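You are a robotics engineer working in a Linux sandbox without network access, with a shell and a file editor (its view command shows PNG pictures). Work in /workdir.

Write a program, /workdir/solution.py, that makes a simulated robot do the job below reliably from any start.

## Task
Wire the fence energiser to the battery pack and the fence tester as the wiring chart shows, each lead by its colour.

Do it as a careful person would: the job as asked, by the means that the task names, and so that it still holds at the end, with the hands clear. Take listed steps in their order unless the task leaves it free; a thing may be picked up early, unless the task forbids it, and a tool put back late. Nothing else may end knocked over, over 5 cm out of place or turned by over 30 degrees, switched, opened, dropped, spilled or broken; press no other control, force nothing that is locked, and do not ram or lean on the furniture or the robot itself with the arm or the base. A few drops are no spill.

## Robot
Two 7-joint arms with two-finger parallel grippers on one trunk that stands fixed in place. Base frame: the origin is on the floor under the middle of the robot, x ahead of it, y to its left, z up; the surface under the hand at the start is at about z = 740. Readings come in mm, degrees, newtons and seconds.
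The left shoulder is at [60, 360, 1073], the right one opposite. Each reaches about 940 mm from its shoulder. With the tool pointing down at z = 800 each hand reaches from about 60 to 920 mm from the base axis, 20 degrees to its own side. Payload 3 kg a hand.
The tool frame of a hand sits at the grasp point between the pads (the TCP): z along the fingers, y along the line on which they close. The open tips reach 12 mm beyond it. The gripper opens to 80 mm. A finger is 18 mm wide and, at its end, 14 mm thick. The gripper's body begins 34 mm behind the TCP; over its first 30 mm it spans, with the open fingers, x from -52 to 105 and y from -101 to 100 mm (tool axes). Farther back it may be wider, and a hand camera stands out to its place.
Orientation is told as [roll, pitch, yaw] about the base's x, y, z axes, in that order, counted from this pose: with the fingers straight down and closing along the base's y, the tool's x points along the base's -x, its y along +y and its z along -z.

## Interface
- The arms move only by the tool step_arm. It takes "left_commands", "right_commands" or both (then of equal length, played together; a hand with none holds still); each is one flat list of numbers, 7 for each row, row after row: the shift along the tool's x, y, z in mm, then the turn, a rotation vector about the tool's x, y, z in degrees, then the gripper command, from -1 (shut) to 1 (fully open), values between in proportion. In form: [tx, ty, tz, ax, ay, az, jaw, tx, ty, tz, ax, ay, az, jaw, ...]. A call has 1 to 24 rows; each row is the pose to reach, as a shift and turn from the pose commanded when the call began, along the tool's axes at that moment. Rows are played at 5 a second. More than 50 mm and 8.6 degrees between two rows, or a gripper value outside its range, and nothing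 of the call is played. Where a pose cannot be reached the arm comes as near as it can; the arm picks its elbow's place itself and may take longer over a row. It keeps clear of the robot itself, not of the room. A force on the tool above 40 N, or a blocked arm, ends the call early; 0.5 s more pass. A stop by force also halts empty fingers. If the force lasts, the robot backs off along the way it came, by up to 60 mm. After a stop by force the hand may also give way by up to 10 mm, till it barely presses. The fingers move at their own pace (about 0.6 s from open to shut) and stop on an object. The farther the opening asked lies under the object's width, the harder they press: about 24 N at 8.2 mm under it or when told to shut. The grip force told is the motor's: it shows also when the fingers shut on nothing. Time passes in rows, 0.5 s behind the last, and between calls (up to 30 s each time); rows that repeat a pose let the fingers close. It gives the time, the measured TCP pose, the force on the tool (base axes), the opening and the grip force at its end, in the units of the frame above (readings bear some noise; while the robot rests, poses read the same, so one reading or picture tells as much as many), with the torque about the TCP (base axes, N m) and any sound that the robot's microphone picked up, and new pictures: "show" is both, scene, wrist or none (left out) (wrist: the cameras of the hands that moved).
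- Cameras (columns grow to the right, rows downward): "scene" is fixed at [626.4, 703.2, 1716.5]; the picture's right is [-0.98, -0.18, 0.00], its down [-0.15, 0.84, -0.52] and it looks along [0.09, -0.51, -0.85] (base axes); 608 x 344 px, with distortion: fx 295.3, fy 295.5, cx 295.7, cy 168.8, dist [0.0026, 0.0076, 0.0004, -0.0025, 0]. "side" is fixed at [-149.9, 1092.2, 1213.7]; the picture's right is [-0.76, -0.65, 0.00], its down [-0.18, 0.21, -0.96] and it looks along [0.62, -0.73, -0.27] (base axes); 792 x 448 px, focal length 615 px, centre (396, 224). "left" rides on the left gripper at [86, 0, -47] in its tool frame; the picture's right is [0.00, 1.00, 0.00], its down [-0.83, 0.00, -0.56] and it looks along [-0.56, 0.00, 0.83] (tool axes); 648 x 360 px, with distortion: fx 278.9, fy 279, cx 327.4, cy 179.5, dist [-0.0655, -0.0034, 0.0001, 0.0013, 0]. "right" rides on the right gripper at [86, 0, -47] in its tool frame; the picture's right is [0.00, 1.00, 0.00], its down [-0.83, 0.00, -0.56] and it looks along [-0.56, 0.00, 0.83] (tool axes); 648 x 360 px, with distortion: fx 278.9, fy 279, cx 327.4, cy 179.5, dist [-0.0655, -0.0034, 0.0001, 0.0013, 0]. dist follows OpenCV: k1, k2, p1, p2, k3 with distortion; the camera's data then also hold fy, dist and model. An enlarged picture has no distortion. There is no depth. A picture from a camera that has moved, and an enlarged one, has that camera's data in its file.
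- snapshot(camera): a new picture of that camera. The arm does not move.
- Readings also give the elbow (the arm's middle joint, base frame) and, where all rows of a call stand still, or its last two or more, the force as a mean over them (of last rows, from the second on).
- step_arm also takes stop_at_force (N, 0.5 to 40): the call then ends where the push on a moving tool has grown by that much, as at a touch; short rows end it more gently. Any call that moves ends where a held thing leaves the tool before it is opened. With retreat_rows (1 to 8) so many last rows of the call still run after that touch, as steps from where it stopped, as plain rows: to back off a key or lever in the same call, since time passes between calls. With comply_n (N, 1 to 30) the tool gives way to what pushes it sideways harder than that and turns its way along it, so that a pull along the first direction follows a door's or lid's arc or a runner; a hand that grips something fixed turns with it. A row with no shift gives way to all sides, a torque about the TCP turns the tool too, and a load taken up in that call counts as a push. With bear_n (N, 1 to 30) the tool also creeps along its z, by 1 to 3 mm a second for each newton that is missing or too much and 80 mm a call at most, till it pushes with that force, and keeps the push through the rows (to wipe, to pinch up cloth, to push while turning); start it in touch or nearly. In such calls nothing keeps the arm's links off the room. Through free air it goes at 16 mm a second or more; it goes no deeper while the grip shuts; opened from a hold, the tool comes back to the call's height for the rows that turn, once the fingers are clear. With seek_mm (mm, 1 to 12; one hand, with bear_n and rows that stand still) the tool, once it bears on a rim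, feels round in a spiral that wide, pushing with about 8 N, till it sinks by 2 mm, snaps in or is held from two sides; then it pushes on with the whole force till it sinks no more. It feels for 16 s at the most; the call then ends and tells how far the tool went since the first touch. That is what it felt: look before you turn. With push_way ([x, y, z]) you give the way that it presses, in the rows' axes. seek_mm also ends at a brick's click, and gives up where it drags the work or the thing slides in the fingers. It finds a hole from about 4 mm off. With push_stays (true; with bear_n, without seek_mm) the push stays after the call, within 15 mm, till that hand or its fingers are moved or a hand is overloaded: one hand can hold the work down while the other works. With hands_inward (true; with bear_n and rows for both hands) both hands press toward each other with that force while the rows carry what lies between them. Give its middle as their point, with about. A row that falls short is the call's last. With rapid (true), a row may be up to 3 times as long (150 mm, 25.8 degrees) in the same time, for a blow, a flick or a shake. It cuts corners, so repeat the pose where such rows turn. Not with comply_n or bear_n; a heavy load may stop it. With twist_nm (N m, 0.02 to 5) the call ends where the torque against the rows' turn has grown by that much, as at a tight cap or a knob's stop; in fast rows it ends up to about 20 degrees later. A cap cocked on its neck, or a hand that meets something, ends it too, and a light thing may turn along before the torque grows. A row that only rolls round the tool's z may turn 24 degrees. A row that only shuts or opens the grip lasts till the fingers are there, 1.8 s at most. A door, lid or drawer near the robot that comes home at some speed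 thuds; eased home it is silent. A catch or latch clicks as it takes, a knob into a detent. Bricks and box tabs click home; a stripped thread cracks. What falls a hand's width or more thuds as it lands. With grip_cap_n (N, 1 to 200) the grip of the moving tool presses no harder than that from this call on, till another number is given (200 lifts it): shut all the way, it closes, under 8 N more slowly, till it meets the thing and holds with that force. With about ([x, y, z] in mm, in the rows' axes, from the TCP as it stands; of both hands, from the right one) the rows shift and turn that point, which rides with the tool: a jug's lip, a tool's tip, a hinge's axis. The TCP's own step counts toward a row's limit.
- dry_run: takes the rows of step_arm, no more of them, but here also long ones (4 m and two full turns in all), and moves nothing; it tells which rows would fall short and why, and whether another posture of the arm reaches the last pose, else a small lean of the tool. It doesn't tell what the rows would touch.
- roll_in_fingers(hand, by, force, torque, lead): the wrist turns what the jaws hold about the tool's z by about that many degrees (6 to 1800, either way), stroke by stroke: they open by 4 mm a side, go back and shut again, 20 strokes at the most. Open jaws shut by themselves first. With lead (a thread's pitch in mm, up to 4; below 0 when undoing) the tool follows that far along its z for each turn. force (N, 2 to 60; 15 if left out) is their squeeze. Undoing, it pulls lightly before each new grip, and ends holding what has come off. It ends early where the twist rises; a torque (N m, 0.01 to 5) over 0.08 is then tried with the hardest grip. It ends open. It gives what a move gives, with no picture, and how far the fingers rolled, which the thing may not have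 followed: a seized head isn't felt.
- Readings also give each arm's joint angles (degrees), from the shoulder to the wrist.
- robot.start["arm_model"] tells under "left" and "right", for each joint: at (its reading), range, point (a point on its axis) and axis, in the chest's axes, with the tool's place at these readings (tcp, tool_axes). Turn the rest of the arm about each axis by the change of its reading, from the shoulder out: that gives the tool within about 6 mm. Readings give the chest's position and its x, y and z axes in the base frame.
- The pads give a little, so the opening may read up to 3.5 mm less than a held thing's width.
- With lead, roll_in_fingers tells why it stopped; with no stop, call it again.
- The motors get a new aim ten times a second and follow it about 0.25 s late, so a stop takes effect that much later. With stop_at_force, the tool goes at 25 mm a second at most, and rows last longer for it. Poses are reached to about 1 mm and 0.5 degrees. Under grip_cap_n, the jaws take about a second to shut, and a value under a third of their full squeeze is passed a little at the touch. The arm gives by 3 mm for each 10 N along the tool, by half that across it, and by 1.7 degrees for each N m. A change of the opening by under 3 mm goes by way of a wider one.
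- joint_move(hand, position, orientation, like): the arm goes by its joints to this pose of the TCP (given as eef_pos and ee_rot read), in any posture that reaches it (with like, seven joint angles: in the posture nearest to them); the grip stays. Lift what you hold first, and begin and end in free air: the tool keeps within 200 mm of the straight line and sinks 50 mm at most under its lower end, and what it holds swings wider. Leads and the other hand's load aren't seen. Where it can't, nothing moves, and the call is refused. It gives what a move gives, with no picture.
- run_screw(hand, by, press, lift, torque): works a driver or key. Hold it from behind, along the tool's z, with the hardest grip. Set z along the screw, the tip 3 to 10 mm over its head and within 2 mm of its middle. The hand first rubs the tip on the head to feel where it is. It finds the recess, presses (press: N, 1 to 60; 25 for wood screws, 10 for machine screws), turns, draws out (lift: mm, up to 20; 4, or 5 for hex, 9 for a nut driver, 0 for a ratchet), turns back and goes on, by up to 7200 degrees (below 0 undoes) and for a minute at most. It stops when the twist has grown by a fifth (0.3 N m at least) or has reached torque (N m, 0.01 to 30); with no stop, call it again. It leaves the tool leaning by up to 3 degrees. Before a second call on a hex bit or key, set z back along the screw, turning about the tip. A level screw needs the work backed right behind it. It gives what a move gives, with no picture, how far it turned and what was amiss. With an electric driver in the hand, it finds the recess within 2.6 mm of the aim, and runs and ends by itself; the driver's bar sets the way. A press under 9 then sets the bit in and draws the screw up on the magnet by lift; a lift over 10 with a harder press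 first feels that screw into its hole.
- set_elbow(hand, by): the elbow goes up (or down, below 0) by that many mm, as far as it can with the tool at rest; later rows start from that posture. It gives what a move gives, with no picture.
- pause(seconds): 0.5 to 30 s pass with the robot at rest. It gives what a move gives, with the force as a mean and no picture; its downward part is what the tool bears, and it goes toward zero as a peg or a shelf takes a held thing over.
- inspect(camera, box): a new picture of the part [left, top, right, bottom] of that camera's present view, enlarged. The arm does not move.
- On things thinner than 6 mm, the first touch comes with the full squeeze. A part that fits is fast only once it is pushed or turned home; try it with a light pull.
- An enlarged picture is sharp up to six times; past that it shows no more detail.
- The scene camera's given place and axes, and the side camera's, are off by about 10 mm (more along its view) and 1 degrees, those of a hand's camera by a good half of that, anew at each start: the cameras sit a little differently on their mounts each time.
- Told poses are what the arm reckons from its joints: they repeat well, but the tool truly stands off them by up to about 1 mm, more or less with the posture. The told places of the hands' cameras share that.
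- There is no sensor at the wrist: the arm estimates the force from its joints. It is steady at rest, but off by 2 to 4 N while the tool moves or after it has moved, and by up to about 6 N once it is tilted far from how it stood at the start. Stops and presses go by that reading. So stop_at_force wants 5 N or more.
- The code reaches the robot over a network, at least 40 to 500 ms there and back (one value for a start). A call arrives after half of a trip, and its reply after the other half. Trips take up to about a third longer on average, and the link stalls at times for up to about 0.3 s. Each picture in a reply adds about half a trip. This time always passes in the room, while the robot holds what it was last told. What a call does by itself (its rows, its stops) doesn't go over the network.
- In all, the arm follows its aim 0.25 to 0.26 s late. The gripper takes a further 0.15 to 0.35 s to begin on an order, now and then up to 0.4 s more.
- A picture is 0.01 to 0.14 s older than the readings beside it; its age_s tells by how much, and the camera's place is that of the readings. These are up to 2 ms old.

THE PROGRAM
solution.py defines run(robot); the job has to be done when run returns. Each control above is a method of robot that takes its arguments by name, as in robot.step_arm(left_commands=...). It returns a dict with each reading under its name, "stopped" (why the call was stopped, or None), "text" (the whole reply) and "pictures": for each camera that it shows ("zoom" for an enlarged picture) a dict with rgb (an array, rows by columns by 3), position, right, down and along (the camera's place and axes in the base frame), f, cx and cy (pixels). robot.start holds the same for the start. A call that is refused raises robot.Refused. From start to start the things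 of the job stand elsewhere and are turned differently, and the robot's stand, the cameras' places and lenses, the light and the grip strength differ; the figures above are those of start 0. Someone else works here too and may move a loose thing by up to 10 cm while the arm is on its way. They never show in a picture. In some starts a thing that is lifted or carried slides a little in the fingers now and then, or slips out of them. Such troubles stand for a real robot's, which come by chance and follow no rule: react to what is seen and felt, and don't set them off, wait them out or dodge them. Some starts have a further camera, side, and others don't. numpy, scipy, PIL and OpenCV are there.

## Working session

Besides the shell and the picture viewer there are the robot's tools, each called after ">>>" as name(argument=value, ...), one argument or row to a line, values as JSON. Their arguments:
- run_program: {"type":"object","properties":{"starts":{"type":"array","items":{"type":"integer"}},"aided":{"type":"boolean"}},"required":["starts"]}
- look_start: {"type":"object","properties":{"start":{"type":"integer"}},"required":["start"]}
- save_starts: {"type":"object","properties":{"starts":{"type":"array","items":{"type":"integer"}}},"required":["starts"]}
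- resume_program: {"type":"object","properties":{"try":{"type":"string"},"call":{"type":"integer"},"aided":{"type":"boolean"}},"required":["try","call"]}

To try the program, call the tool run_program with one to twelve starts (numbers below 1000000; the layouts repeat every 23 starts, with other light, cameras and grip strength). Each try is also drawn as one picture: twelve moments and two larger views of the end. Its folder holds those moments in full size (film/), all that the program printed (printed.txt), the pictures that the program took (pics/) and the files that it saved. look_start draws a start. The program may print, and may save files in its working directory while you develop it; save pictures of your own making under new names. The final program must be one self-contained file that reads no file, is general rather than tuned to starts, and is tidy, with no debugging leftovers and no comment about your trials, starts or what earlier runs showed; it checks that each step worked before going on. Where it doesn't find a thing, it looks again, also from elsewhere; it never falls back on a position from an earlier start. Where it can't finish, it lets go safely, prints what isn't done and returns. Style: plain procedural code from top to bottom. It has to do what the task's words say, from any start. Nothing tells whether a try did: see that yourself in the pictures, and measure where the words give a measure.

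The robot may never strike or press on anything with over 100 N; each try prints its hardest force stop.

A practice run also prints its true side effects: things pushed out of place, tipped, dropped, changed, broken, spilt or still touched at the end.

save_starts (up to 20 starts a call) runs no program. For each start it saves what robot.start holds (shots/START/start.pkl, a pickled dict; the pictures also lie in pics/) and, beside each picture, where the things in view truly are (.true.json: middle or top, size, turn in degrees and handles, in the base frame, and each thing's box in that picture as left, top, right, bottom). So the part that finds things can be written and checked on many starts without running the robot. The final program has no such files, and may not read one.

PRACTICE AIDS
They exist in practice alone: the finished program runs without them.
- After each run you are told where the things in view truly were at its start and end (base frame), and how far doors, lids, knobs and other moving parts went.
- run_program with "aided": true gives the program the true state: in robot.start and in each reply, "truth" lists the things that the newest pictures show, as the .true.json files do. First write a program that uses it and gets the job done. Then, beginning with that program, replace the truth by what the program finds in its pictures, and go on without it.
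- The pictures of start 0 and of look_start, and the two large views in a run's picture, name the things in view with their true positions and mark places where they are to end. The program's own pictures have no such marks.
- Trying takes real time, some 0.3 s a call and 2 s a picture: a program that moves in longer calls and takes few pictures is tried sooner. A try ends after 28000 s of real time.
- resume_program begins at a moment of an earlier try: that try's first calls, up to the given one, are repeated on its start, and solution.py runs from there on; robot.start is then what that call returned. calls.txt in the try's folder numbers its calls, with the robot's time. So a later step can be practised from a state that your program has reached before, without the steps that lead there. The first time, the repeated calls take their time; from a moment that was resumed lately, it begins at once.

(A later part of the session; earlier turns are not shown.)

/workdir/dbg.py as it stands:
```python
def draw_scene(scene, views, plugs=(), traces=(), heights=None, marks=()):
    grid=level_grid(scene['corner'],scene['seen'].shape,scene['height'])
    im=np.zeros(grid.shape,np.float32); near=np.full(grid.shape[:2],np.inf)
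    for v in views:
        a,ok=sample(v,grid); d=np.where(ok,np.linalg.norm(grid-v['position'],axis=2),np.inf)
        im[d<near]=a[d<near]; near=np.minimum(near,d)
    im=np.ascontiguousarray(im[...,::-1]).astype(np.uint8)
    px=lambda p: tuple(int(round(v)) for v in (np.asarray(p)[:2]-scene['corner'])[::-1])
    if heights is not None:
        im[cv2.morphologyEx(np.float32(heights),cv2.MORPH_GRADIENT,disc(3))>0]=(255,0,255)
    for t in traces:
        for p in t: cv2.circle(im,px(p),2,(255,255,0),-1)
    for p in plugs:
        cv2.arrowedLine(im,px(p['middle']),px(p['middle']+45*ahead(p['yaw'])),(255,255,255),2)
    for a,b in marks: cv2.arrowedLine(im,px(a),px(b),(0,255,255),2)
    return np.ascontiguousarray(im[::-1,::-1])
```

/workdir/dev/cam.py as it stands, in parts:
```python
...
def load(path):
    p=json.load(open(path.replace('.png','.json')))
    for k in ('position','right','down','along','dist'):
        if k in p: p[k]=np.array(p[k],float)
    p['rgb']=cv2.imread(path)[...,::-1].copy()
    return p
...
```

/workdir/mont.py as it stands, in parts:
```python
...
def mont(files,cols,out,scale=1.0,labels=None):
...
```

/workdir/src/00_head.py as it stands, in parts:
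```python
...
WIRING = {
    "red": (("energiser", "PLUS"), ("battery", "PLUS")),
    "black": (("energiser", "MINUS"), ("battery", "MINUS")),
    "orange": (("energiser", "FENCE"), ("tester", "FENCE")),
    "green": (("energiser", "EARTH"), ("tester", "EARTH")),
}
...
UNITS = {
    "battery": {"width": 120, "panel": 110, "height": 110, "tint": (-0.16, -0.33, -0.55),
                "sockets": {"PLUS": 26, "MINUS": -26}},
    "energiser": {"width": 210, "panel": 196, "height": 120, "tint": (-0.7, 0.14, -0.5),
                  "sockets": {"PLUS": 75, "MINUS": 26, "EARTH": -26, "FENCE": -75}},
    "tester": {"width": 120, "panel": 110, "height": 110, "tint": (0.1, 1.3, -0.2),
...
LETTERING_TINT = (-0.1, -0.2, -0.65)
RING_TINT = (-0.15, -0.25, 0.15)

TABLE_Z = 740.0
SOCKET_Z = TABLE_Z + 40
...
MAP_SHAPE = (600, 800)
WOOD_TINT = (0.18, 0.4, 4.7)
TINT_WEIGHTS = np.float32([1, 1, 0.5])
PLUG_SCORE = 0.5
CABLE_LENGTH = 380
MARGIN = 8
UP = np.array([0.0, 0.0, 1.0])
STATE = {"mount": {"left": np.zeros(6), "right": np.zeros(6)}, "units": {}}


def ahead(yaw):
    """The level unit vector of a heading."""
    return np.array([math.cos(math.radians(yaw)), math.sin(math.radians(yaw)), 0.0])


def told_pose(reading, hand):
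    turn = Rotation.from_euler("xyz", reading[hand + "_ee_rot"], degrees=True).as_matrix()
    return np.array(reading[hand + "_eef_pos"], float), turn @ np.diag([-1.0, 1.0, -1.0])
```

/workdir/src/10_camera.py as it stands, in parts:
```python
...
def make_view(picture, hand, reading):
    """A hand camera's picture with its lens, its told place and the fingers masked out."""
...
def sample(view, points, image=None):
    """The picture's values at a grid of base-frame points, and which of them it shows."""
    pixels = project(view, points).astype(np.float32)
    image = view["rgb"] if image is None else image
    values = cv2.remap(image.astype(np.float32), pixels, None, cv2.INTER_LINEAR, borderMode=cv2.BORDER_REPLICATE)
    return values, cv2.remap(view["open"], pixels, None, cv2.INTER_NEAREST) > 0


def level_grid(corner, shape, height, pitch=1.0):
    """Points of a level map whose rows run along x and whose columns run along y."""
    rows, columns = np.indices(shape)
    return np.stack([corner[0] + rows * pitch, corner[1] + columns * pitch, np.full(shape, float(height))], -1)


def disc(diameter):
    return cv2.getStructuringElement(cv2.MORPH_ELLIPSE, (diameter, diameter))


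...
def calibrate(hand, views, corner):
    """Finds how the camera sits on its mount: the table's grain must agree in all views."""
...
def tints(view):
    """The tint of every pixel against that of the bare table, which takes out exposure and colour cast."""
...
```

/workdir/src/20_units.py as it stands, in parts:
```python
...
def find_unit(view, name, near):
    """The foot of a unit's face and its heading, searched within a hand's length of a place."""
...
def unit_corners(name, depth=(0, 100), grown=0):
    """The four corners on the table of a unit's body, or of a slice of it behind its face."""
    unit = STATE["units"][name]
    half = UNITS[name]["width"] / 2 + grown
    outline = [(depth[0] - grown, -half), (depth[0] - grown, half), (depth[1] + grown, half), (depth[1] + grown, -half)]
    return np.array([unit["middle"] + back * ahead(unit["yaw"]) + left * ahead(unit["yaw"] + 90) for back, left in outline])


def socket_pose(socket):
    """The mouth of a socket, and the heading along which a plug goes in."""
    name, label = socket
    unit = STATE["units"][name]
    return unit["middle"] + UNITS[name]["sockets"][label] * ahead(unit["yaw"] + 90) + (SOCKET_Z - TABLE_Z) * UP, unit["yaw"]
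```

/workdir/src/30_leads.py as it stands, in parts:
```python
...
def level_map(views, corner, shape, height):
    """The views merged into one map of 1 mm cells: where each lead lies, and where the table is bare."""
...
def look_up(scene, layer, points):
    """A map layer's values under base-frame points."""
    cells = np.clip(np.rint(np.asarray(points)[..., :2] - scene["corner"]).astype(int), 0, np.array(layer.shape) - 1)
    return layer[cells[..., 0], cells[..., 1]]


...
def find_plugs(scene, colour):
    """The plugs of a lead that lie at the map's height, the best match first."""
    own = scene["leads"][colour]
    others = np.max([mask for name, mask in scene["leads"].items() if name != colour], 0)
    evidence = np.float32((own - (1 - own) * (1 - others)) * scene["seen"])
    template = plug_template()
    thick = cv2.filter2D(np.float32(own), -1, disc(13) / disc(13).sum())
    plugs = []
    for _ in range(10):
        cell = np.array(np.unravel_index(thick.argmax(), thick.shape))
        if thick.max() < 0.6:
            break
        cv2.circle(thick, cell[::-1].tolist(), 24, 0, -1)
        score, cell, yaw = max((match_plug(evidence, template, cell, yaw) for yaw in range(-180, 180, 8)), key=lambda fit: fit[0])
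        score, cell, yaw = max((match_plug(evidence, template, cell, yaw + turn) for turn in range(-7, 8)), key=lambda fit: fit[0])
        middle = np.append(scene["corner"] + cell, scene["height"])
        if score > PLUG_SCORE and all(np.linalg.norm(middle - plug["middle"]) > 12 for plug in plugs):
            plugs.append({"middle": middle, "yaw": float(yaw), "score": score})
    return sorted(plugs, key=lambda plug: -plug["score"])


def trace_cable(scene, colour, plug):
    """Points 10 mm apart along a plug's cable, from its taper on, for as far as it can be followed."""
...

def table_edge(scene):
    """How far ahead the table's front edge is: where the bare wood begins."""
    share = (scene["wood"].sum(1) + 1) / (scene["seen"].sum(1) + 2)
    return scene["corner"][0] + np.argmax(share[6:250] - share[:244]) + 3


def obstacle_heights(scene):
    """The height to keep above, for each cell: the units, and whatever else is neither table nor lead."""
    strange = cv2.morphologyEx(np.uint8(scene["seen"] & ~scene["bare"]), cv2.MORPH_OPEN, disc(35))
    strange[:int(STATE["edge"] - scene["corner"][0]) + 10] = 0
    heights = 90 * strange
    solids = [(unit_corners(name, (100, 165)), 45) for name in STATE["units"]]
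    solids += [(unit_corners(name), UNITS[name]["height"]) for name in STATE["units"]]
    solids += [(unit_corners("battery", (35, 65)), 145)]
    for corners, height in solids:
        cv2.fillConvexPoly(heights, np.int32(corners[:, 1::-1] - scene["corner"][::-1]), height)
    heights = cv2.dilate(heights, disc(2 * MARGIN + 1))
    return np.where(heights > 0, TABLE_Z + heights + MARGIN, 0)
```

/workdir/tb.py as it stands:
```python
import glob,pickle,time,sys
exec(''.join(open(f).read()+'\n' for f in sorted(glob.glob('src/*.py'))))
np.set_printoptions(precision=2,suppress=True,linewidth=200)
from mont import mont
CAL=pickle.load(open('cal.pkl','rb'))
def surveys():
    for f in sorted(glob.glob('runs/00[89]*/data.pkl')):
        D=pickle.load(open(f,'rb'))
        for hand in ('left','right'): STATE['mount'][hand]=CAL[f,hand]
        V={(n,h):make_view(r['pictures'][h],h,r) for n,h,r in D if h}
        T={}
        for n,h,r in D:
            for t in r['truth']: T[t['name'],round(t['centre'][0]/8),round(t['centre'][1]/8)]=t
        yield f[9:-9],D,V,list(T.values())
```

```bash
cd /workdir && python - <<'EOF'
s=open('src/00_head.py').read()
i=s.index('TABLE_Z = 740'); j=s.index('def ahead')
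s=s[:i]+'''WOOD_TINT = (0.18, 0.4, 4.7)
TINT_WEIGHTS = np.float32([1, 1, 0.5])

HANDS = {
    "left": {"out": 1, "unit": "battery", "leads": ("red", "black")},
    "right": {"out": -1, "unit": "tester", "leads": ("orange", "green")},
}
TABLE_Z = 740.0
SOCKET_Z = TABLE_Z + 40
PLUG_Z = TABLE_Z + 6.5
CABLE_LENGTH = 380
MAP_SHAPE = (600, 800)
PLUG_SCORE = 0.6
UNIT_SCORE = 0.55
MARGIN = 8

GRIP_BACK = 7  # from the barrel's middle back to the TCP
GRIP_RISE = 8.7  # from the plug's axis up to the TCP
HOME_GAP = 15 + GRIP_BACK  # from the TCP to the face when the plug is home
JAW_WIDE, JAW_AJAR = 80, 24
FAST, STEADY, SLOW = 45, 22, 12  # mm a row
ELBOW_OUT = [-40, 35, 45, 110, -40, 50, -90]
# The hand as blocks in the tool's axes: the body, its rear block, the camera and the wrist.
HAND_BLOCKS = [((-22, 22), (-101, 101), (-100, -34)), ((-52, -22), (-16, 16), (-81, -45)),
               ((75, 108), (-13, 13), (-85, -50)), ((-45, 45), (-93, 93), (-130, -100)), ((-50, 50), (-50, 50), (-220, -130))]

UP = np.array([0.0, 0.0, 1.0])
FLIP = np.diag([1.0, -1.0, -1.0])
STATE = {"mount": {"left": np.zeros(6), "right": np.zeros(6)}, "units": {}}


'''+s[j:]
s=s.replace("RING_TINT = (-0.15, -0.25, 0.15)\n\n","RING_TINT = (-0.15, -0.25, 0.15)\n")
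open('src/00_head.py','w').write(s)
s=open('src/30_leads.py').read()
s=s.replace('''    share = (scene["wood"].sum(1) + 1) / (scene["seen"].sum(1) + 2)
    return scene["corner"][0] + np.argmax(share[6:250] - share[:244]) + 3
''','''    image, seen = sample(view, level_grid(corner, (200, MAP_SHAPE[1]), TABLE_Z), tints(view))
    warmth = np.clip(image[..., 0] + image[..., 1], -0.2, 0.1)
    return corner[0] + 3 + np.argmax(((warmth[6:] - warmth[:-6]) * (seen[6:] & seen[:-6])).sum(1))
''').replace("def table_edge(scene):","def table_edge(view, corner):")
s=s.replace("    heights = 90 * strange\n","    heights = 90 * cv2.dilate(strange, disc(21))\n")
s=s.replace('''    plugs = []
    for _ in range(10):''','''    thick *= scene.get("on_table", 1)
    plugs = []
    for _ in range(10):''')
open('src/30_leads.py','w').write(s)
EOF
cat > src/40_motion.py <<'EOF'
# ---------------------------------------------------------------- motion
# A pose is [x, y, z, yaw, tilt, roll]. At yaw 0 the hand's camera is on the far side; tilt leans the wrist back.

def pose_at(position, yaw, tilt):
    return np.array([*position, yaw, tilt, 0.0])


def shifted(pose, shift):
    return np.concatenate([pose[:3] + shift, pose[3:]])


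def at_height(pose, height):
    return shifted(pose, (height - pose[2]) * UP)


def tool_axes(pose):
    return Rotation.from_euler("ZYX", pose[3:] * [1, -1, 1], degrees=True).as_matrix() @ FLIP


def measured_pose(hand):
    position, axes = told_pose(STATE["reading"], hand)
    return np.concatenate([position, Rotation.from_matrix(axes @ FLIP).as_euler("ZYX", degrees=True) * [1, -1, 1]])


def way_points(start, poses, stride):
    """The path from a pose through others, cut into steps no longer than the stride."""
    points = []
    for before, after in zip([start, *poses], poses):
        steps = max(np.linalg.norm(after[:3] - before[:3]), 6 * np.linalg.norm(after[3:] - before[3:]), 1) / stride
        points.extend(np.linspace(before, after, math.ceil(steps) + 1)[1:])
    return points


def rows_for(hand, points):
    start = STATE["aim"][hand]
    back = tool_axes(start).T
    rows = [[*back @ (point[:3] - start[:3]), *Rotation.from_matrix(back @ tool_axes(point)).as_rotvec(degrees=True),
             STATE["jaw"][hand] / 40 - 1] for point in points]
    return {hand + "_commands": np.ravel(rows).tolist()}


def move(robot, hand, poses, stride=FAST, jaw=None, **options):
    """Takes a hand through the poses; tells whether it arrived without being stopped."""
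    if jaw is not None:
        STATE["jaw"][hand] = jaw
    points = way_points(STATE["aim"][hand], [*poses, poses[-1]], stride)
    for first in range(0, len(points), 24):
        part = points[first:first + 24]
        STATE["reading"] = robot.step_arm(**rows_for(hand, part), **options)
        if STATE["reading"]["stopped"] or np.abs(measured_pose(hand) - part[-1]).max() > 5:
            STATE["aim"][hand] = measured_pose(hand)
            return False
        STATE["aim"][hand] = part[-1]
    return True


def set_jaw(robot, hand, jaw):
    """Opens or shuts the fingers where the hand stands, and gives the opening that they reach."""
    move(robot, hand, [STATE["aim"][hand]] * 2, jaw=jaw)
    return STATE["reading"][hand + "_width"]


def swing(robot, hand, pose):
    """Goes to a pose by the joints, into the posture with the elbow out."""
    angles = Rotation.from_matrix(tool_axes(pose) @ np.diag([-1.0, 1.0, -1.0])).as_euler("xyz", degrees=True)
    STATE["reading"] = robot.joint_move(hand=hand, position=pose[:3].tolist(), orientation=angles.tolist(), like=ELBOW_OUT)
    STATE["aim"][hand] = pose


def in_reach(robot, hand, poses):
    return "every row is in reach" in robot.dry_run(**rows_for(hand, poses))["text"]


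def route(hand, pose):
    """The way of an empty hand to a pose: over the tops of the units unless it stays well in front of them."""
    start = STATE["aim"][hand]
    if max(start[0], pose[0]) < front_line() - 60 and max(abs(start[3]), abs(pose[3])) < 20:
        height = TABLE_Z + 100
    else:
        height = TRAVEL_Z
    return [at_height(start, max(start[2], height)), at_height(pose, max(pose[2], height)), pose]


def travel(robot, hand, pose, jaw=JAW_WIDE):
    """Takes an empty hand to a pose; an arm that gets stuck on the way is first put into a better posture."""
    if move(robot, hand, route(hand, pose), jaw=jaw):
        return True
    move(robot, hand, [at_height(STATE["aim"][hand], TRAVEL_Z + 80)])
    swing(robot, hand, look_pose(hand, "rest"))
    return move(robot, hand, route(hand, pose))


def picture(robot, hand):
    return make_view(robot.snapshot(camera=hand)["pictures"][hand], hand, STATE["reading"])


def hand_points():
    """Points all through the hand and its fingers, in the tool's axes."""
    blocks = HAND_BLOCKS + [((-9, 9), (-27, 27), (-10, 12)), ((-12, 12), (-38, 38), (-34, -10))]
    spans = [[np.linspace(low, high, math.ceil((high - low) / 18) + 1) for low, high in block] for block in blocks]
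    return np.array([point for span in spans for point in itertools.product(*span)])


def hand_clear(scene, poses):
    """Whether the hand stays off all obstacles on its way through the poses."""
    for pose in [poses[0], *way_points(poses[0], poses[1:], 40)]:
        points = pose[:3] + STATE["hand_points"] @ tool_axes(pose).T
        if (points[:, 2] < look_up(scene, scene["heights"], points)).any():
            return False
    return True

EOF
cat > src/50_look.py <<'EOF'
# ---------------------------------------------------------------- looking round

def front_line():
    """How far ahead the nearest corner of any unit is."""
    return min(unit_corners(name)[:, 0].min() for name in STATE["units"])


def look_pose(hand, kind, shift=(0, 0)):
    """A place to look from, reckoned from where the row of units was found."""
    x, y, z, yaw, tilt = {
        "turned": (-65, 380, 200, 90, 10),
        "far": (45, 340, 210, 0, 34),
        "near": (-140, 310, 210, 0, 36),
        "sockets": (-135, 120, 110, 0, 55),
        "rest": (-100, 380, 280, 0, 15),
    }[kind]
    out = HANDS[hand]["out"]
    pose = pose_at(STATE["bench"] + [x + shift[0], out * (y + shift[1]), z], out * yaw, tilt)
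    if kind == "sockets":
        pose[0] = min(pose[0], front_line() - 100)
    return pose


def find_bench(views):
    """Roughly where the energiser's face is, from its green lid; None if no view shows it."""
    grid = level_grid((400, -500), (140, 220), TABLE_Z + UNITS["energiser"]["height"], 5.0)
    green, shown = np.zeros(grid.shape[:2]), np.zeros(grid.shape[:2])
    for view in views:
        image, seen = sample(view, grid, tints(view))
        green += seen & (image[..., 0] < -0.3) & (image[..., 1] > -0.3)
        shown += seen
    lid = cv2.blur((green / np.maximum(shown, 1)) ** 2, (43, 21))
    if lid.max() < 0.25:
        return None
    return np.append(grid[np.unravel_index(lid.argmax(), lid.shape)][:2] - [50, 0], TABLE_Z)


def map_corner(hand):
    return look_pose(hand, "near")[:2] - [170, MAP_SHAPE[1] / 2]


def look_from(robot, hand, kind, shift=(0, 0)):
    travel(robot, hand, look_pose(hand, kind, shift))
    return picture(robot, hand)


def refind_unit(view, name):
    """Brings a unit's place up to date; tells whether the view showed it."""
    unit = find_unit(view, name, STATE["units"][name]["middle"])
    if unit["score"] > UNIT_SCORE:
        STATE["units"][name] = unit
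    return unit["score"] > UNIT_SCORE


def look_at_sockets(robot, hand):
    """A view of this hand's sockets, in which both of their units were found again; None if they were not."""
    for shift in LOOK_SHIFTS:
        view = look_from(robot, hand, "sockets", shift)
        if all([refind_unit(view, name) for name in ("energiser", HANDS[hand]["unit"])]):
            return view
    return None


def look_at_leads(robot, hand, shift):
    """A map of this hand's side of the table, with its obstacles."""
    views = [look_from(robot, hand, kind, shift) for kind in ("near", "far")]
    scene = level_map(views, map_corner(hand), MAP_SHAPE, PLUG_Z - 1)
    scene["heights"] = obstacle_heights(scene)
    scene["on_table"] = cv2.erode(np.float32(scene["heights"]), disc(31)) < TABLE_Z + 80
    scene["on_table"][:int(STATE["edge"] - scene["corner"][0]) - 10] = False
    return scene


def get_bearings(robot):
    """Finds the row of units and the table's edge, and calibrates both cameras; tells whether all that worked."""
    views = [make_view(robot.start["pictures"][hand], hand, robot.start) for hand in HANDS]
    for shift in ([80, 0, 60], [-160, 0, 0]):
        if find_bench(views) is None:
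            for hand in HANDS:
                move(robot, hand, [shifted(STATE["aim"][hand], shift)])
            views = [picture(robot, hand) for hand in HANDS]
    STATE["bench"] = find_bench(views)
    if STATE["bench"] is None:
        return False
    for name, left in (("battery", 180), ("energiser", 0), ("tester", -180)):
        STATE["units"][name] = {"middle": STATE["bench"] + [0, left, 0], "yaw": 0.0}
    for hand in HANDS:
        swing(robot, hand, look_pose(hand, "turned"))
        views = [picture(robot, hand)]
        for shift in LOOK_SHIFTS:
            views += [look_from(robot, hand, kind, shift) for kind in ("far", "sockets", "near")]
            if calibrate(hand, views, map_corner(hand)):
                break
        else:
            return False
        for name in ("energiser", HANDS[hand]["unit"]):
            refind_unit(views[-2], name)
        STATE["edge"] = table_edge(views[-1], map_corner(hand))
    return True

EOF
cat > src/60_plan.py <<'EOF'
# ---------------------------------------------------------------- choosing the next step

def wrapped(angle):
    return (angle + 180) % 360 - 180


def heading_of(vector):
    return math.degrees(math.atan2(vector[1], vector[0]))


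def clutter_beside(scene, colours, point, yaw, along, across):
    """How many square mm of these leads lie in a strip on either side of a point."""
    offsets = np.mgrid[along[0]:along[1]:2, across[0]:across[1]:2].reshape(2, -1).T
    points = point + np.concatenate([offsets, offsets * [1, -1]]) @ [ahead(yaw), ahead(yaw + 90)]
    return 4 * sum(np.sum(look_up(scene, scene["leads"][colour], points) > 0.6) for colour in colours)


def grip_pose(plug, tilt):
    return pose_at(plug["middle"] * [1, 1, 0] - GRIP_BACK * ahead(plug["yaw"]) + (PLUG_Z + GRIP_RISE) * UP, plug["yaw"], tilt)


def way_to_lane(grip):
    """The poses that take a gripped plug up and round into the lane in front of the units."""
    lifted = at_height(grip, CARRY_Z)
    drawn = shifted(lifted, [min(front_line() - LANE_GAP - grip[0], 0), 0, 0])
    return [lifted, drawn, pose_at([front_line() - LANE_GAP, *drawn[1:3]], 0, grip[4])]


def plug_grips(scene, hand, plug):
    """The poses in which the hand fits round a plug and can carry it off."""
    if not -42 < HANDS[hand]["out"] * plug["yaw"] < 125 or plug["middle"][0] < STATE["edge"]:
        return []
    grips = [grip_pose(plug, tilt) for tilt in (35, 42)]
    return [grip for grip in grips if hand_clear(scene, [grip, *way_to_lane(grip)])]


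def plan_pick(robot, scene, hand, plug):
    """A pose in which to take a plug as it lies, or None."""
    if clutter_beside(scene, HANDS[hand]["leads"], plug["middle"], plug["yaw"], (-17, 8), (10, 28)) > 20:
        return None
    for grip in plug_grips(scene, hand, plug):
        if in_reach(robot, hand, route(hand, grip) + way_to_lane(grip)):
            return grip
    return None


def cable_grips(scene, hand, point, tangent):
    """The poses in which the hand fits round a cable at a point."""
    out = HANDS[hand]["out"]
    yaw = out * ((out * tangent + 35) % 180 - 35)
    if point[0] < STATE["edge"] + 5 or clutter_beside(scene, HANDS[hand]["leads"], point, yaw, (-12, 13), (8, 28)) > 20:
        return []
    grips = []
    for tilt, skew in ((0, 0), (-15, 0), (15, 0), (0, 20), (0, -20), (30, 0), (30, 25), (30, -25)):
        sine, cosine = math.sin(math.radians(tilt)), math.cos(math.radians(tilt))
        height = TABLE_Z + 0.2 + 12 * cosine + 9 * abs(sine)
        grips.append(pose_at(point * [1, 1, 0] + height * UP, yaw + skew, tilt))
    return [grip for grip in grips if hand_clear(scene, [grip])]


def trailed(plug, poses):
    """Where a plug ends up when its cable is drawn through the poses; None if they would push it."""
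    middle = plug["middle"] * [1, 1, 0]
    rope = middle - poses[0][:3] * [1, 1, 0]
    length, first_heading = np.linalg.norm(rope), heading_of(rope)
    for pose in way_points(poses[0], poses[1:], 15):
        rope = middle - pose[:3] * [1, 1, 0]
        if np.linalg.norm(rope) < length - 10:
            return None
        middle = middle - rope * max(0, 1 - length / np.linalg.norm(rope))
    straightened = min(1, np.linalg.norm((middle - plug["middle"])[:2]) / 120)
    return {"middle": middle + PLUG_Z * UP, "yaw": wrapped(heading_of(rope) + wrapped(plug["yaw"] - first_heading) * (1 - straightened))}


def tug_cost(scene, hand, colour, plug, poses):
    """How poor a place for a pick a tug leaves the plug in."""
    others = [name for name in HANDS[hand]["leads"] if name != colour]
    clutter = clutter_beside(scene, others, plug["middle"], plug["yaw"], (-40, 30), (0, 46))
    off_lane = abs(plug["middle"][0] - (STATE["units"][HANDS[hand]["unit"]]["middle"][0] - 55))
    crowding = max(0, 15 - HANDS[hand]["out"] * (plug["middle"] - STATE["units"][HANDS[hand]["unit"]]["middle"])[1] + 60)
    distance = np.linalg.norm(np.diff(poses, axis=0)[:, :2], axis=1).sum()
    return min(clutter, 150) + off_lane + 0.4 * crowding + 1.2 * abs(plug["yaw"]) + 0.15 * distance


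def plan_tug(robot, scene, hand, colour, plug, best_step):
    """A grip on a plug's cable and a way to draw it, so that the plug comes to lie within the hand's reach; or None."""
    cable = trace_cable(scene, colour, plug)
    plans = []
    for step in range(3, min(len(cable) - 1, best_step + 9)):
        for grip in cable_grips(scene, hand, cable[step], heading_of(cable[step + 1] - cable[step - 1]))[:1]:
            lifted = shifted(grip, 14 * UP)
            for x, left in itertools.product(STATE["edge"] + np.arange(-70, 200, 20), range(-180, 181, 30)):
                goal = shifted(lifted, [x - grip[0], left, 0])
                poses = [lifted, shifted(lifted, [min(max(x, front_line() - 115) - grip[0], 0), 0, 0]), goal]
                moved = trailed(plug, poses)
                if moved and np.linalg.norm(moved["middle"] - plug["middle"]) > 20 and moved["middle"][0] > STATE["edge"] + 60:
                    plans.append((tug_cost(scene, hand, colour, moved, poses) + 6 * abs(step - best_step), moved, [grip, *poses]))
    refused = set()
    for _, moved, poses in sorted(plans, key=lambda plan: plan[0]):
        if tuple(poses[0]) not in refused and plug_grips(scene, hand, moved) and hand_clear(scene, poses):
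            if in_reach(robot, hand, route(hand, poses[0]) + poses[1:]):
                return poses
            refused.add(tuple(poses[0]))
    return None


def buried_length(scene, hand, colour, plugs):
    """How many mm of a lead's cable the other lead hides, that is, lies on."""
    other, = (name for name in HANDS[hand]["leads"] if name != colour)
    hidden = np.maximum(scene["leads"][other] - scene["leads"][colour] - 0.3, 0)
    lengths = [0.0]
    for plug in plugs:
        cable = np.vstack([plug["middle"] + 15 * ahead(plug["yaw"]), trace_cable(scene, colour, plug)])
        points = np.linspace(cable[:-1], cable[1:], 10, endpoint=False)
        lengths.append((look_up(scene, hidden, points) * look_up(scene, scene["on_table"], points)).sum())
    return max(lengths)


def empty_sockets(colour):
    return [socket for socket in WIRING[colour] if socket not in STATE["plugged"]]


def loose_plugs(scene, hand):
    """The loose plugs as (colour, plug) in the order to take them.

    A lead that is half done comes first, then one that lies on top, then the nearer one;
    of one lead, the plug next to the units comes first.
    """
    leads = []
    for colour in HANDS[hand]["leads"]:
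        mouths = [socket_pose(socket)[0] for socket in WIRING[colour] if socket in STATE["plugged"]]
        plugs = [plug for plug in find_plugs(scene, colour) if all(np.linalg.norm(plug["middle"] - mouth) > 55 for mouth in mouths)]
        plugs = sorted(plugs[:len(empty_sockets(colour))], key=lambda plug: HANDS[hand]["out"] * plug["middle"][1])
        if plugs:
            rank = (not mouths, buried_length(scene, hand, colour, plugs) // 1.5, plugs[0]["middle"][0])
            leads.append((rank, colour, plugs))
    return [(colour, plug) for _, colour, plugs in sorted(leads, key=lambda lead: lead[0]) for plug in plugs]

EOF
cat > src/70_act.py <<'EOF'
# ---------------------------------------------------------------- handling the leads

def let_go(robot, hand):
    """Opens the fingers a little and lifts them off whatever they held."""
    set_jaw(robot, hand, JAW_AJAR)
    pose = STATE["aim"][hand]
    move(robot, hand, [shifted(pose, 45 * UP - 0.4 * max(pose[4], 0) * ahead(pose[3]))], STEADY)


def hover_over(robot, hand, grip):
    """Brings the open fingers just above a grip and maps what lies below; None if something was in the way."""
    hover = shifted(grip, 45 * UP)
    if not (travel(robot, hand, at_height(grip, TABLE_Z + 150), JAW_AJAR + 10) and move(robot, hand, [hover], stop_at_force=12)):
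        return None
    return level_map([picture(robot, hand)], grip[:2] - 100, (200, 200), PLUG_Z)


def tug(robot, hand, colour, poses):
    """Draws a lead along the table by its cable."""
    grip = poses[0]
    scene = hover_over(robot, hand, grip)
    if scene is None:
        return
    offsets = np.arange(-9, 10)
    cable = look_up(scene, scene["leads"][colour], grip[:3] + offsets[:, None] * ahead(grip[3] + 90))
    if cable.sum() < 2:
        return
    grip = shifted(grip, np.average(offsets, weights=cable) * ahead(grip[3] + 90))
    move(robot, hand, [grip], jaw=JAW_AJAR, stop_at_force=8)
    if STATE["aim"][hand][2] < grip[2] + 2 and 1 < set_jaw(robot, hand, 0) < 7:
        if move(robot, hand, poses[1:], SLOW):
            move(robot, hand, [shifted(poses[-1], -8 * UP)], SLOW)
    let_go(robot, hand)


def holds_plug(hand):
    return 10 < STATE["reading"][hand + "_width"] < 14


def pick(robot, hand, colour, grip):
    """Takes a plug by its barrel, after a close look at it; gives the pose of the grip, or None."""
    scene = hover_over(robot, hand, grip)
    if scene is None:
        return None
    grips = [grip_pose(plug, grip[4]) for plug in find_plugs(scene, colour)]
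    grips = [seen for seen in grips if np.abs(seen - grip).max() < 10]
    if not grips:
        return None
    grip = grips[0]
    move(robot, hand, [shifted(grip, 25 * UP), grip], jaw=JAW_AJAR, stop_at_force=8)
    if STATE["aim"][hand][2] < grip[2] + 2:
        set_jaw(robot, hand, 0)
        if holds_plug(hand):
            return grip
    let_go(robot, hand)
    return None


def before_socket(socket, gap, tilt):
    """The pose that holds a plug in line with a socket, this far short of home."""
    mouth, yaw = socket_pose(socket)
    return pose_at(mouth - (HOME_GAP + gap) * ahead(yaw) + GRIP_RISE * UP, yaw, tilt)


def push_home(robot, hand, socket, seek):
    """Pushes the held plug into the socket, feeling for the hole; tells whether it snapped in."""
    pose = STATE["aim"][hand]
    way = tool_axes(pose).T @ ahead(socket_pose(socket)[1])
    STATE["reading"] = robot.step_arm(**rows_for(hand, [pose] * 6), bear_n=16, seek_mm=seek, push_way=way.tolist())
    STATE["aim"][hand] = measured_pose(hand)
    return "snap" in str(STATE["reading"].get("heard"))


def plug_in(robot, hand, socket, grip):
    """Carries the held plug to a socket and pushes it home; tells whether it went in."""
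    tilt = grip[4]
    way = way_to_lane(grip)
    for seek in (5, 9):
        lane = at_height(before_socket(socket, 75, tilt), CARRY_Z)
        if not (move(robot, hand, [*way, lane], STEADY) and holds_plug(hand)):
            return False
        way = []
        if not refind_unit(picture(robot, hand), socket[0]):
            return False
        poised = before_socket(socket, 21, tilt)
        move(robot, hand, [at_height(before_socket(socket, 35, tilt), CARRY_Z)], SLOW)
        if move(robot, hand, [poised], stop_at_force=10) and holds_plug(hand) and push_home(robot, hand, socket, seek):
            return True
        move(robot, hand, [shifted(STATE["aim"][hand], -20 * ahead(poised[3]))], SLOW)
    return False


def connect(robot, hand, colour, grip):
    """Takes a plug to its lead's next empty socket; one that will not go in is laid down again."""
    grip = pick(robot, hand, colour, grip)
    if grip is None:
        return
    socket = empty_sockets(colour)[0]
    if plug_in(robot, hand, socket, grip):
        STATE["plugged"].add(socket)
    elif STATE["reading"][hand + "_width"] > 1:
        lane = way_to_lane(grip)[-1]
        move(robot, hand, [at_height(STATE["aim"][hand], CARRY_Z), shifted(lane, [0, STATE["aim"][hand][1] - lane[1], 0]), lane], STEADY)
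        move(robot, hand, [at_height(lane, grip[2] + 2)], stop_at_force=8)
    let_go(robot, hand)


def wire_side(robot, hand):
    """Looks, then connects one plug or draws one lead into reach, and so on until this hand's leads are in."""
    idle = 0
    for _ in range(14):
        look_at_sockets(robot, hand)
        if idle == len(LOOK_SHIFTS) or not any(empty_sockets(colour) for colour in HANDS[hand]["leads"]):
            break
        scene = look_at_leads(robot, hand, LOOK_SHIFTS[idle])
        idle += 1
        for colour, plug in loose_plugs(scene, hand):
            grip = plan_pick(robot, scene, hand, plug)
            if grip is not None:
                connect(robot, hand, colour, grip)
                idle = 0
                break
            poses = plan_tug(robot, scene, hand, colour, plug, 19 if len(empty_sockets(colour)) == 2 else 10)
            if poses is not None:
                tug(robot, hand, colour, poses)
                idle = 0
                break
    travel(robot, hand, look_pose(hand, "rest"))


def run(robot):
    STATE.update(reading=robot.start, units={}, plugged=set(), hand_points=hand_points())
    STATE.update(mount={hand: np.zeros(6) for hand in HANDS}, jaw={hand: JAW_WIDE for hand in HANDS})
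    STATE.update(aim={hand: measured_pose(hand) for hand in HANDS})
    if get_bearings(robot):
        for hand in HANDS:
            wire_side(robot, hand)
    for colour in WIRING:
        for name, label in empty_sockets(colour):
            print(f"Not done: the {colour} lead is not in the {name}'s {label} socket.")
EOF
sed -i 's/^CABLE_LENGTH = 380/CARRY_Z = TABLE_Z + 76\nTRAVEL_Z = TABLE_Z + 180\nLANE_GAP = 65\nCABLE_LENGTH = 380\nLOOK_SHIFTS = [(0, 0), (-20, -90), (-40, 70), (0, -180)]/' src/00_head.py
cat > dbg_run.py <<'EOF'

import pickle, time, traceback
np.set_printoptions(precision=1, suppress=True, linewidth=220)
LOG = open('log.txt', 'w'); DB = {'n': 0, 'views': [], 'scene': None}
def say(*a):
    print('%6.1f' % STATE['reading']['time'], *a, file=LOG); LOG.flush()
class Spy:
    def __init__(s, r): s.r = r; s.start = r.start; s.Refused = r.Refused; s.n = 0
    def __getattr__(s, name):
        def f(**k):
            s.n += 1
            r = getattr(s.r, name)(**k)
            h = k.get('hand') or ('left' if 'left_commands' in k else 'right')
            if name in ('step_arm', 'joint_move'):
                print('      #%d' % s.n, h[0], r[h + '_eef_pos'], r[h + '_ee_rot'], 'F', r[h + '_contact_force'], 'w', r[h + '_width'], 'q', [int(q) for q in r[h + '_joint angles']], ('STOP ' + r['stopped']) if r['stopped'] else '', ('HEARD ' + str(r['heard'])) if r.get('heard') else '', r.get('the %s tool went since the first touch' % h, ''), file=LOG)
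            if name == 'dry_run' and 'every row' not in r['text']: say('   dry', r['text'][:200].replace('\n', ' '))
            if name in ('snapshot', 'inspect'): DB['truth'] = r.get('truth'); DB['call'] = s.n
            return r
        return f
def wrap(name, after=None, before=None):
    f = globals()[name]
    def g(*a, **k):
        if before: before(*a)
        r = f(*a, **k)
        if after: after(r, *a)
        return r
    globals()[name] = g
def keep(v, *a):
    import copy
    DB['views'].append(dict(view={k: x for k, x in v.items() if k != 'tints'}, call=DB['call'], truth=DB.get('truth'), by=[f.name for f in traceback.extract_stack() if f.name not in ('g', 'keep')][-3:],
        state=copy.deepcopy({k: x for k, x in STATE.items() if k not in ('reading', 'hand_points')})))
wrap('picture', keep)
wrap('level_map', lambda r, views, *a: r.update(views=views))
def flush():
    if DB['scene']:
        sc, P = DB['scene']; DB['n'] += 1
        cv2.imwrite('map_%02d.jpg' % DB['n'], draw_scene(sc, sc['views'], [p for c, p in P], [trace_cable(sc, c, p)[::2] for c, p in P], sc['heights'], DB['marks']))
    DB['scene'] = None
def seen(r, scene, hand):
    flush(); DB['scene'] = (scene, r); DB['marks'] = []
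    say('MAP', DB['n'] + 1, hand, ' | '.join('%s %s %.0f %.2f' % (c, p['middle'][:2], p['yaw'], p['score']) for c, p in r))
wrap('loose_plugs', seen)
wrap('buried_length', lambda r, s, h, c, p: r > 0.3 and say('  buried', c, round(float(r), 1)))
wrap('find_unit', lambda r, v, n, near: say('  unit', n, r['middle'][:2], round(float(r['yaw']), 1), round(float(r['score']), 2)))
def tugging(robot, hand, c, poses):
    say('TUG', c, poses[0][:5], '->', poses[-1][:5]); DB['marks'] += list(zip(poses[1:], poses[2:]))
wrap('tug', None, tugging)
def picking(robot, hand, c, g):
    say('PICK', c, g[:5]); DB['marks'].append((g[:3] - 100 * ahead(g[3] + 90), g[:3] + 100 * ahead(g[3] + 90)))
wrap('pick', lambda r, *a: say('  picked' if r is not None else '  PICKFAIL', r), picking)
wrap('plug_in', lambda r, robot, h, s, *a: say('PLUGGED' if r else 'PLUGFAIL', s))
wrap('calibrate', lambda r, h, *a: say('calib', h, r, STATE['mount'][h]))
wrap('get_bearings', lambda r, *a: say('bearings', r, STATE.get('bench'), STATE.get('edge')))
wrap('swing', None, lambda robot, h, p: say('SWING', h))
real_run = run
def run(robot):
    try:
        real_run(Spy(robot))
    except Exception:
        say('CRASH', traceback.format_exc()); print(traceback.format_exc())
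    flush(); say('END', sorted(STATE['plugged']).__len__())
    pickle.dump(DB['views'], open('views.pkl', 'wb'))
EOF
cat > build.py <<'EOF'
import glob,sys,re
s='\n\n\n'.join(open(f).read().strip('\n') for f in sorted(glob.glob('src/*.py')))+'\n'
s=''.join(l for l in s.splitlines(True) if '# DEBUG' not in l)
if 'final' not in sys.argv: s+='\n\n'+open('dbg.py').read()+open('dbg_run.py').read()
for f in sys.argv[1:]:
    if f.endswith('.py'): s+='\n'+open(f).read()
open('solution.py','w').write(s); compile(s,'solution.py','exec')
EOF
sed -i '/# DEBUG/d' src/10_camera.py; python build.py
cat > t4.py <<'EOF'
exec(open('tb.py').read()); exec(open('dbg.py').read())
import json
for s in list(range(26))+[46]:
    d=pickle.load(open(f'shots/{s}/start.pkl','rb'))
    e=[t for f in glob.glob(f'shots/{s}/pics/*.true.json') for t in json.load(open(f))['things'] if t['name']=='fence energiser'][0]['centre']
    b=find_bench([make_view(d['pictures'][h],h,d) for h in HANDS])
    print(s,(b-e+[50,0,0])[:2] if b is not None else None,end='; ')
N={'battery':'battery pack','energiser':'fence energiser','tester':'fence tester'}
class R:
    def dry_run(s,**k): return {'text':'every row is in reach'}
ims=[];STATE.update(plugged=set(),hand_points=hand_points(),jaw={h:80 for h in HANDS})
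for k,(name,D,V,T) in enumerate(surveys()):
    for b in N:
        t=[t for t in T if t['name']==N[b]][-1]; a=(t['yaw']+45)%90-45
        STATE['units'][b]={'middle':np.array([*t['centre'][:2],740.])-50*ahead(a),'yaw':a}
    STATE['bench']=STATE['units']['energiser']['middle']; STATE['aim']={h:look_pose(h,'far') for h in HANDS}
    for h in HANDS:
        t0=time.time()
        STATE['edge']=table_edge(V['near',h],map_corner(h))
        look_from=lambda r,h,k,s:V[k,h]
        sc=look_at_leads(None,h,0); P=loose_plugs(sc,h); marks=[]
        for c,p in P:
            g=plan_pick(R(),sc,h,p)
            if g is not None: marks=[(g[:3] - 100 * ahead(g[3] + 90), g[:3] + 100 * ahead(g[3] + 90))]; break
            g=plan_tug(R(),sc,h,c,p,19)
            if g is not None: m=trailed(p,g[1:]); marks=list(zip(g[1:],g[2:]))+[(m['middle'],m['middle']+45*ahead(m['yaw']))]; g=g[0]; break
        print(name,h,round(STATE['edge']),[round(float(buried_length(sc,h,cc,[p for c2,p in P if c2==cc])),1) for cc in HANDS[h]['leads']],c,g,round(time.time()-t0,1))
        ims.append(draw_scene(sc,[V['near',h],V['far',h]],[p for c,p in P],[],sc['heights'],marks)[40:,100:700])
mont(ims[:16],4,'v/a.png',0.7);mont(ims[16:],4,'v/b.png',0.7)
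EOF
python t4.py
```

```text
0 [-20.   0.]; Traceback (most recent call last):
  File "/workdir/t4.py", line 5, in <module>
    e=[t for f in glob.glob(f'shots/{s}/pics/*.true.json') for t in json.load(open(f))['things'] if t['name']=='fence energiser'][0]['centre']
      ~~~~~~~~~~~~~~~~~~~~~~~~~~~~~~~~~~~~~~~~~~~~~~~~~~~~~~~~~~~~~~~~~~~~~~~~~~~~~~~~~~~~~~~~~~~~~~~~~~~~~~~~~~~~~~~~~~~~~~~~~~~^^^
IndexError: list index out of range
```

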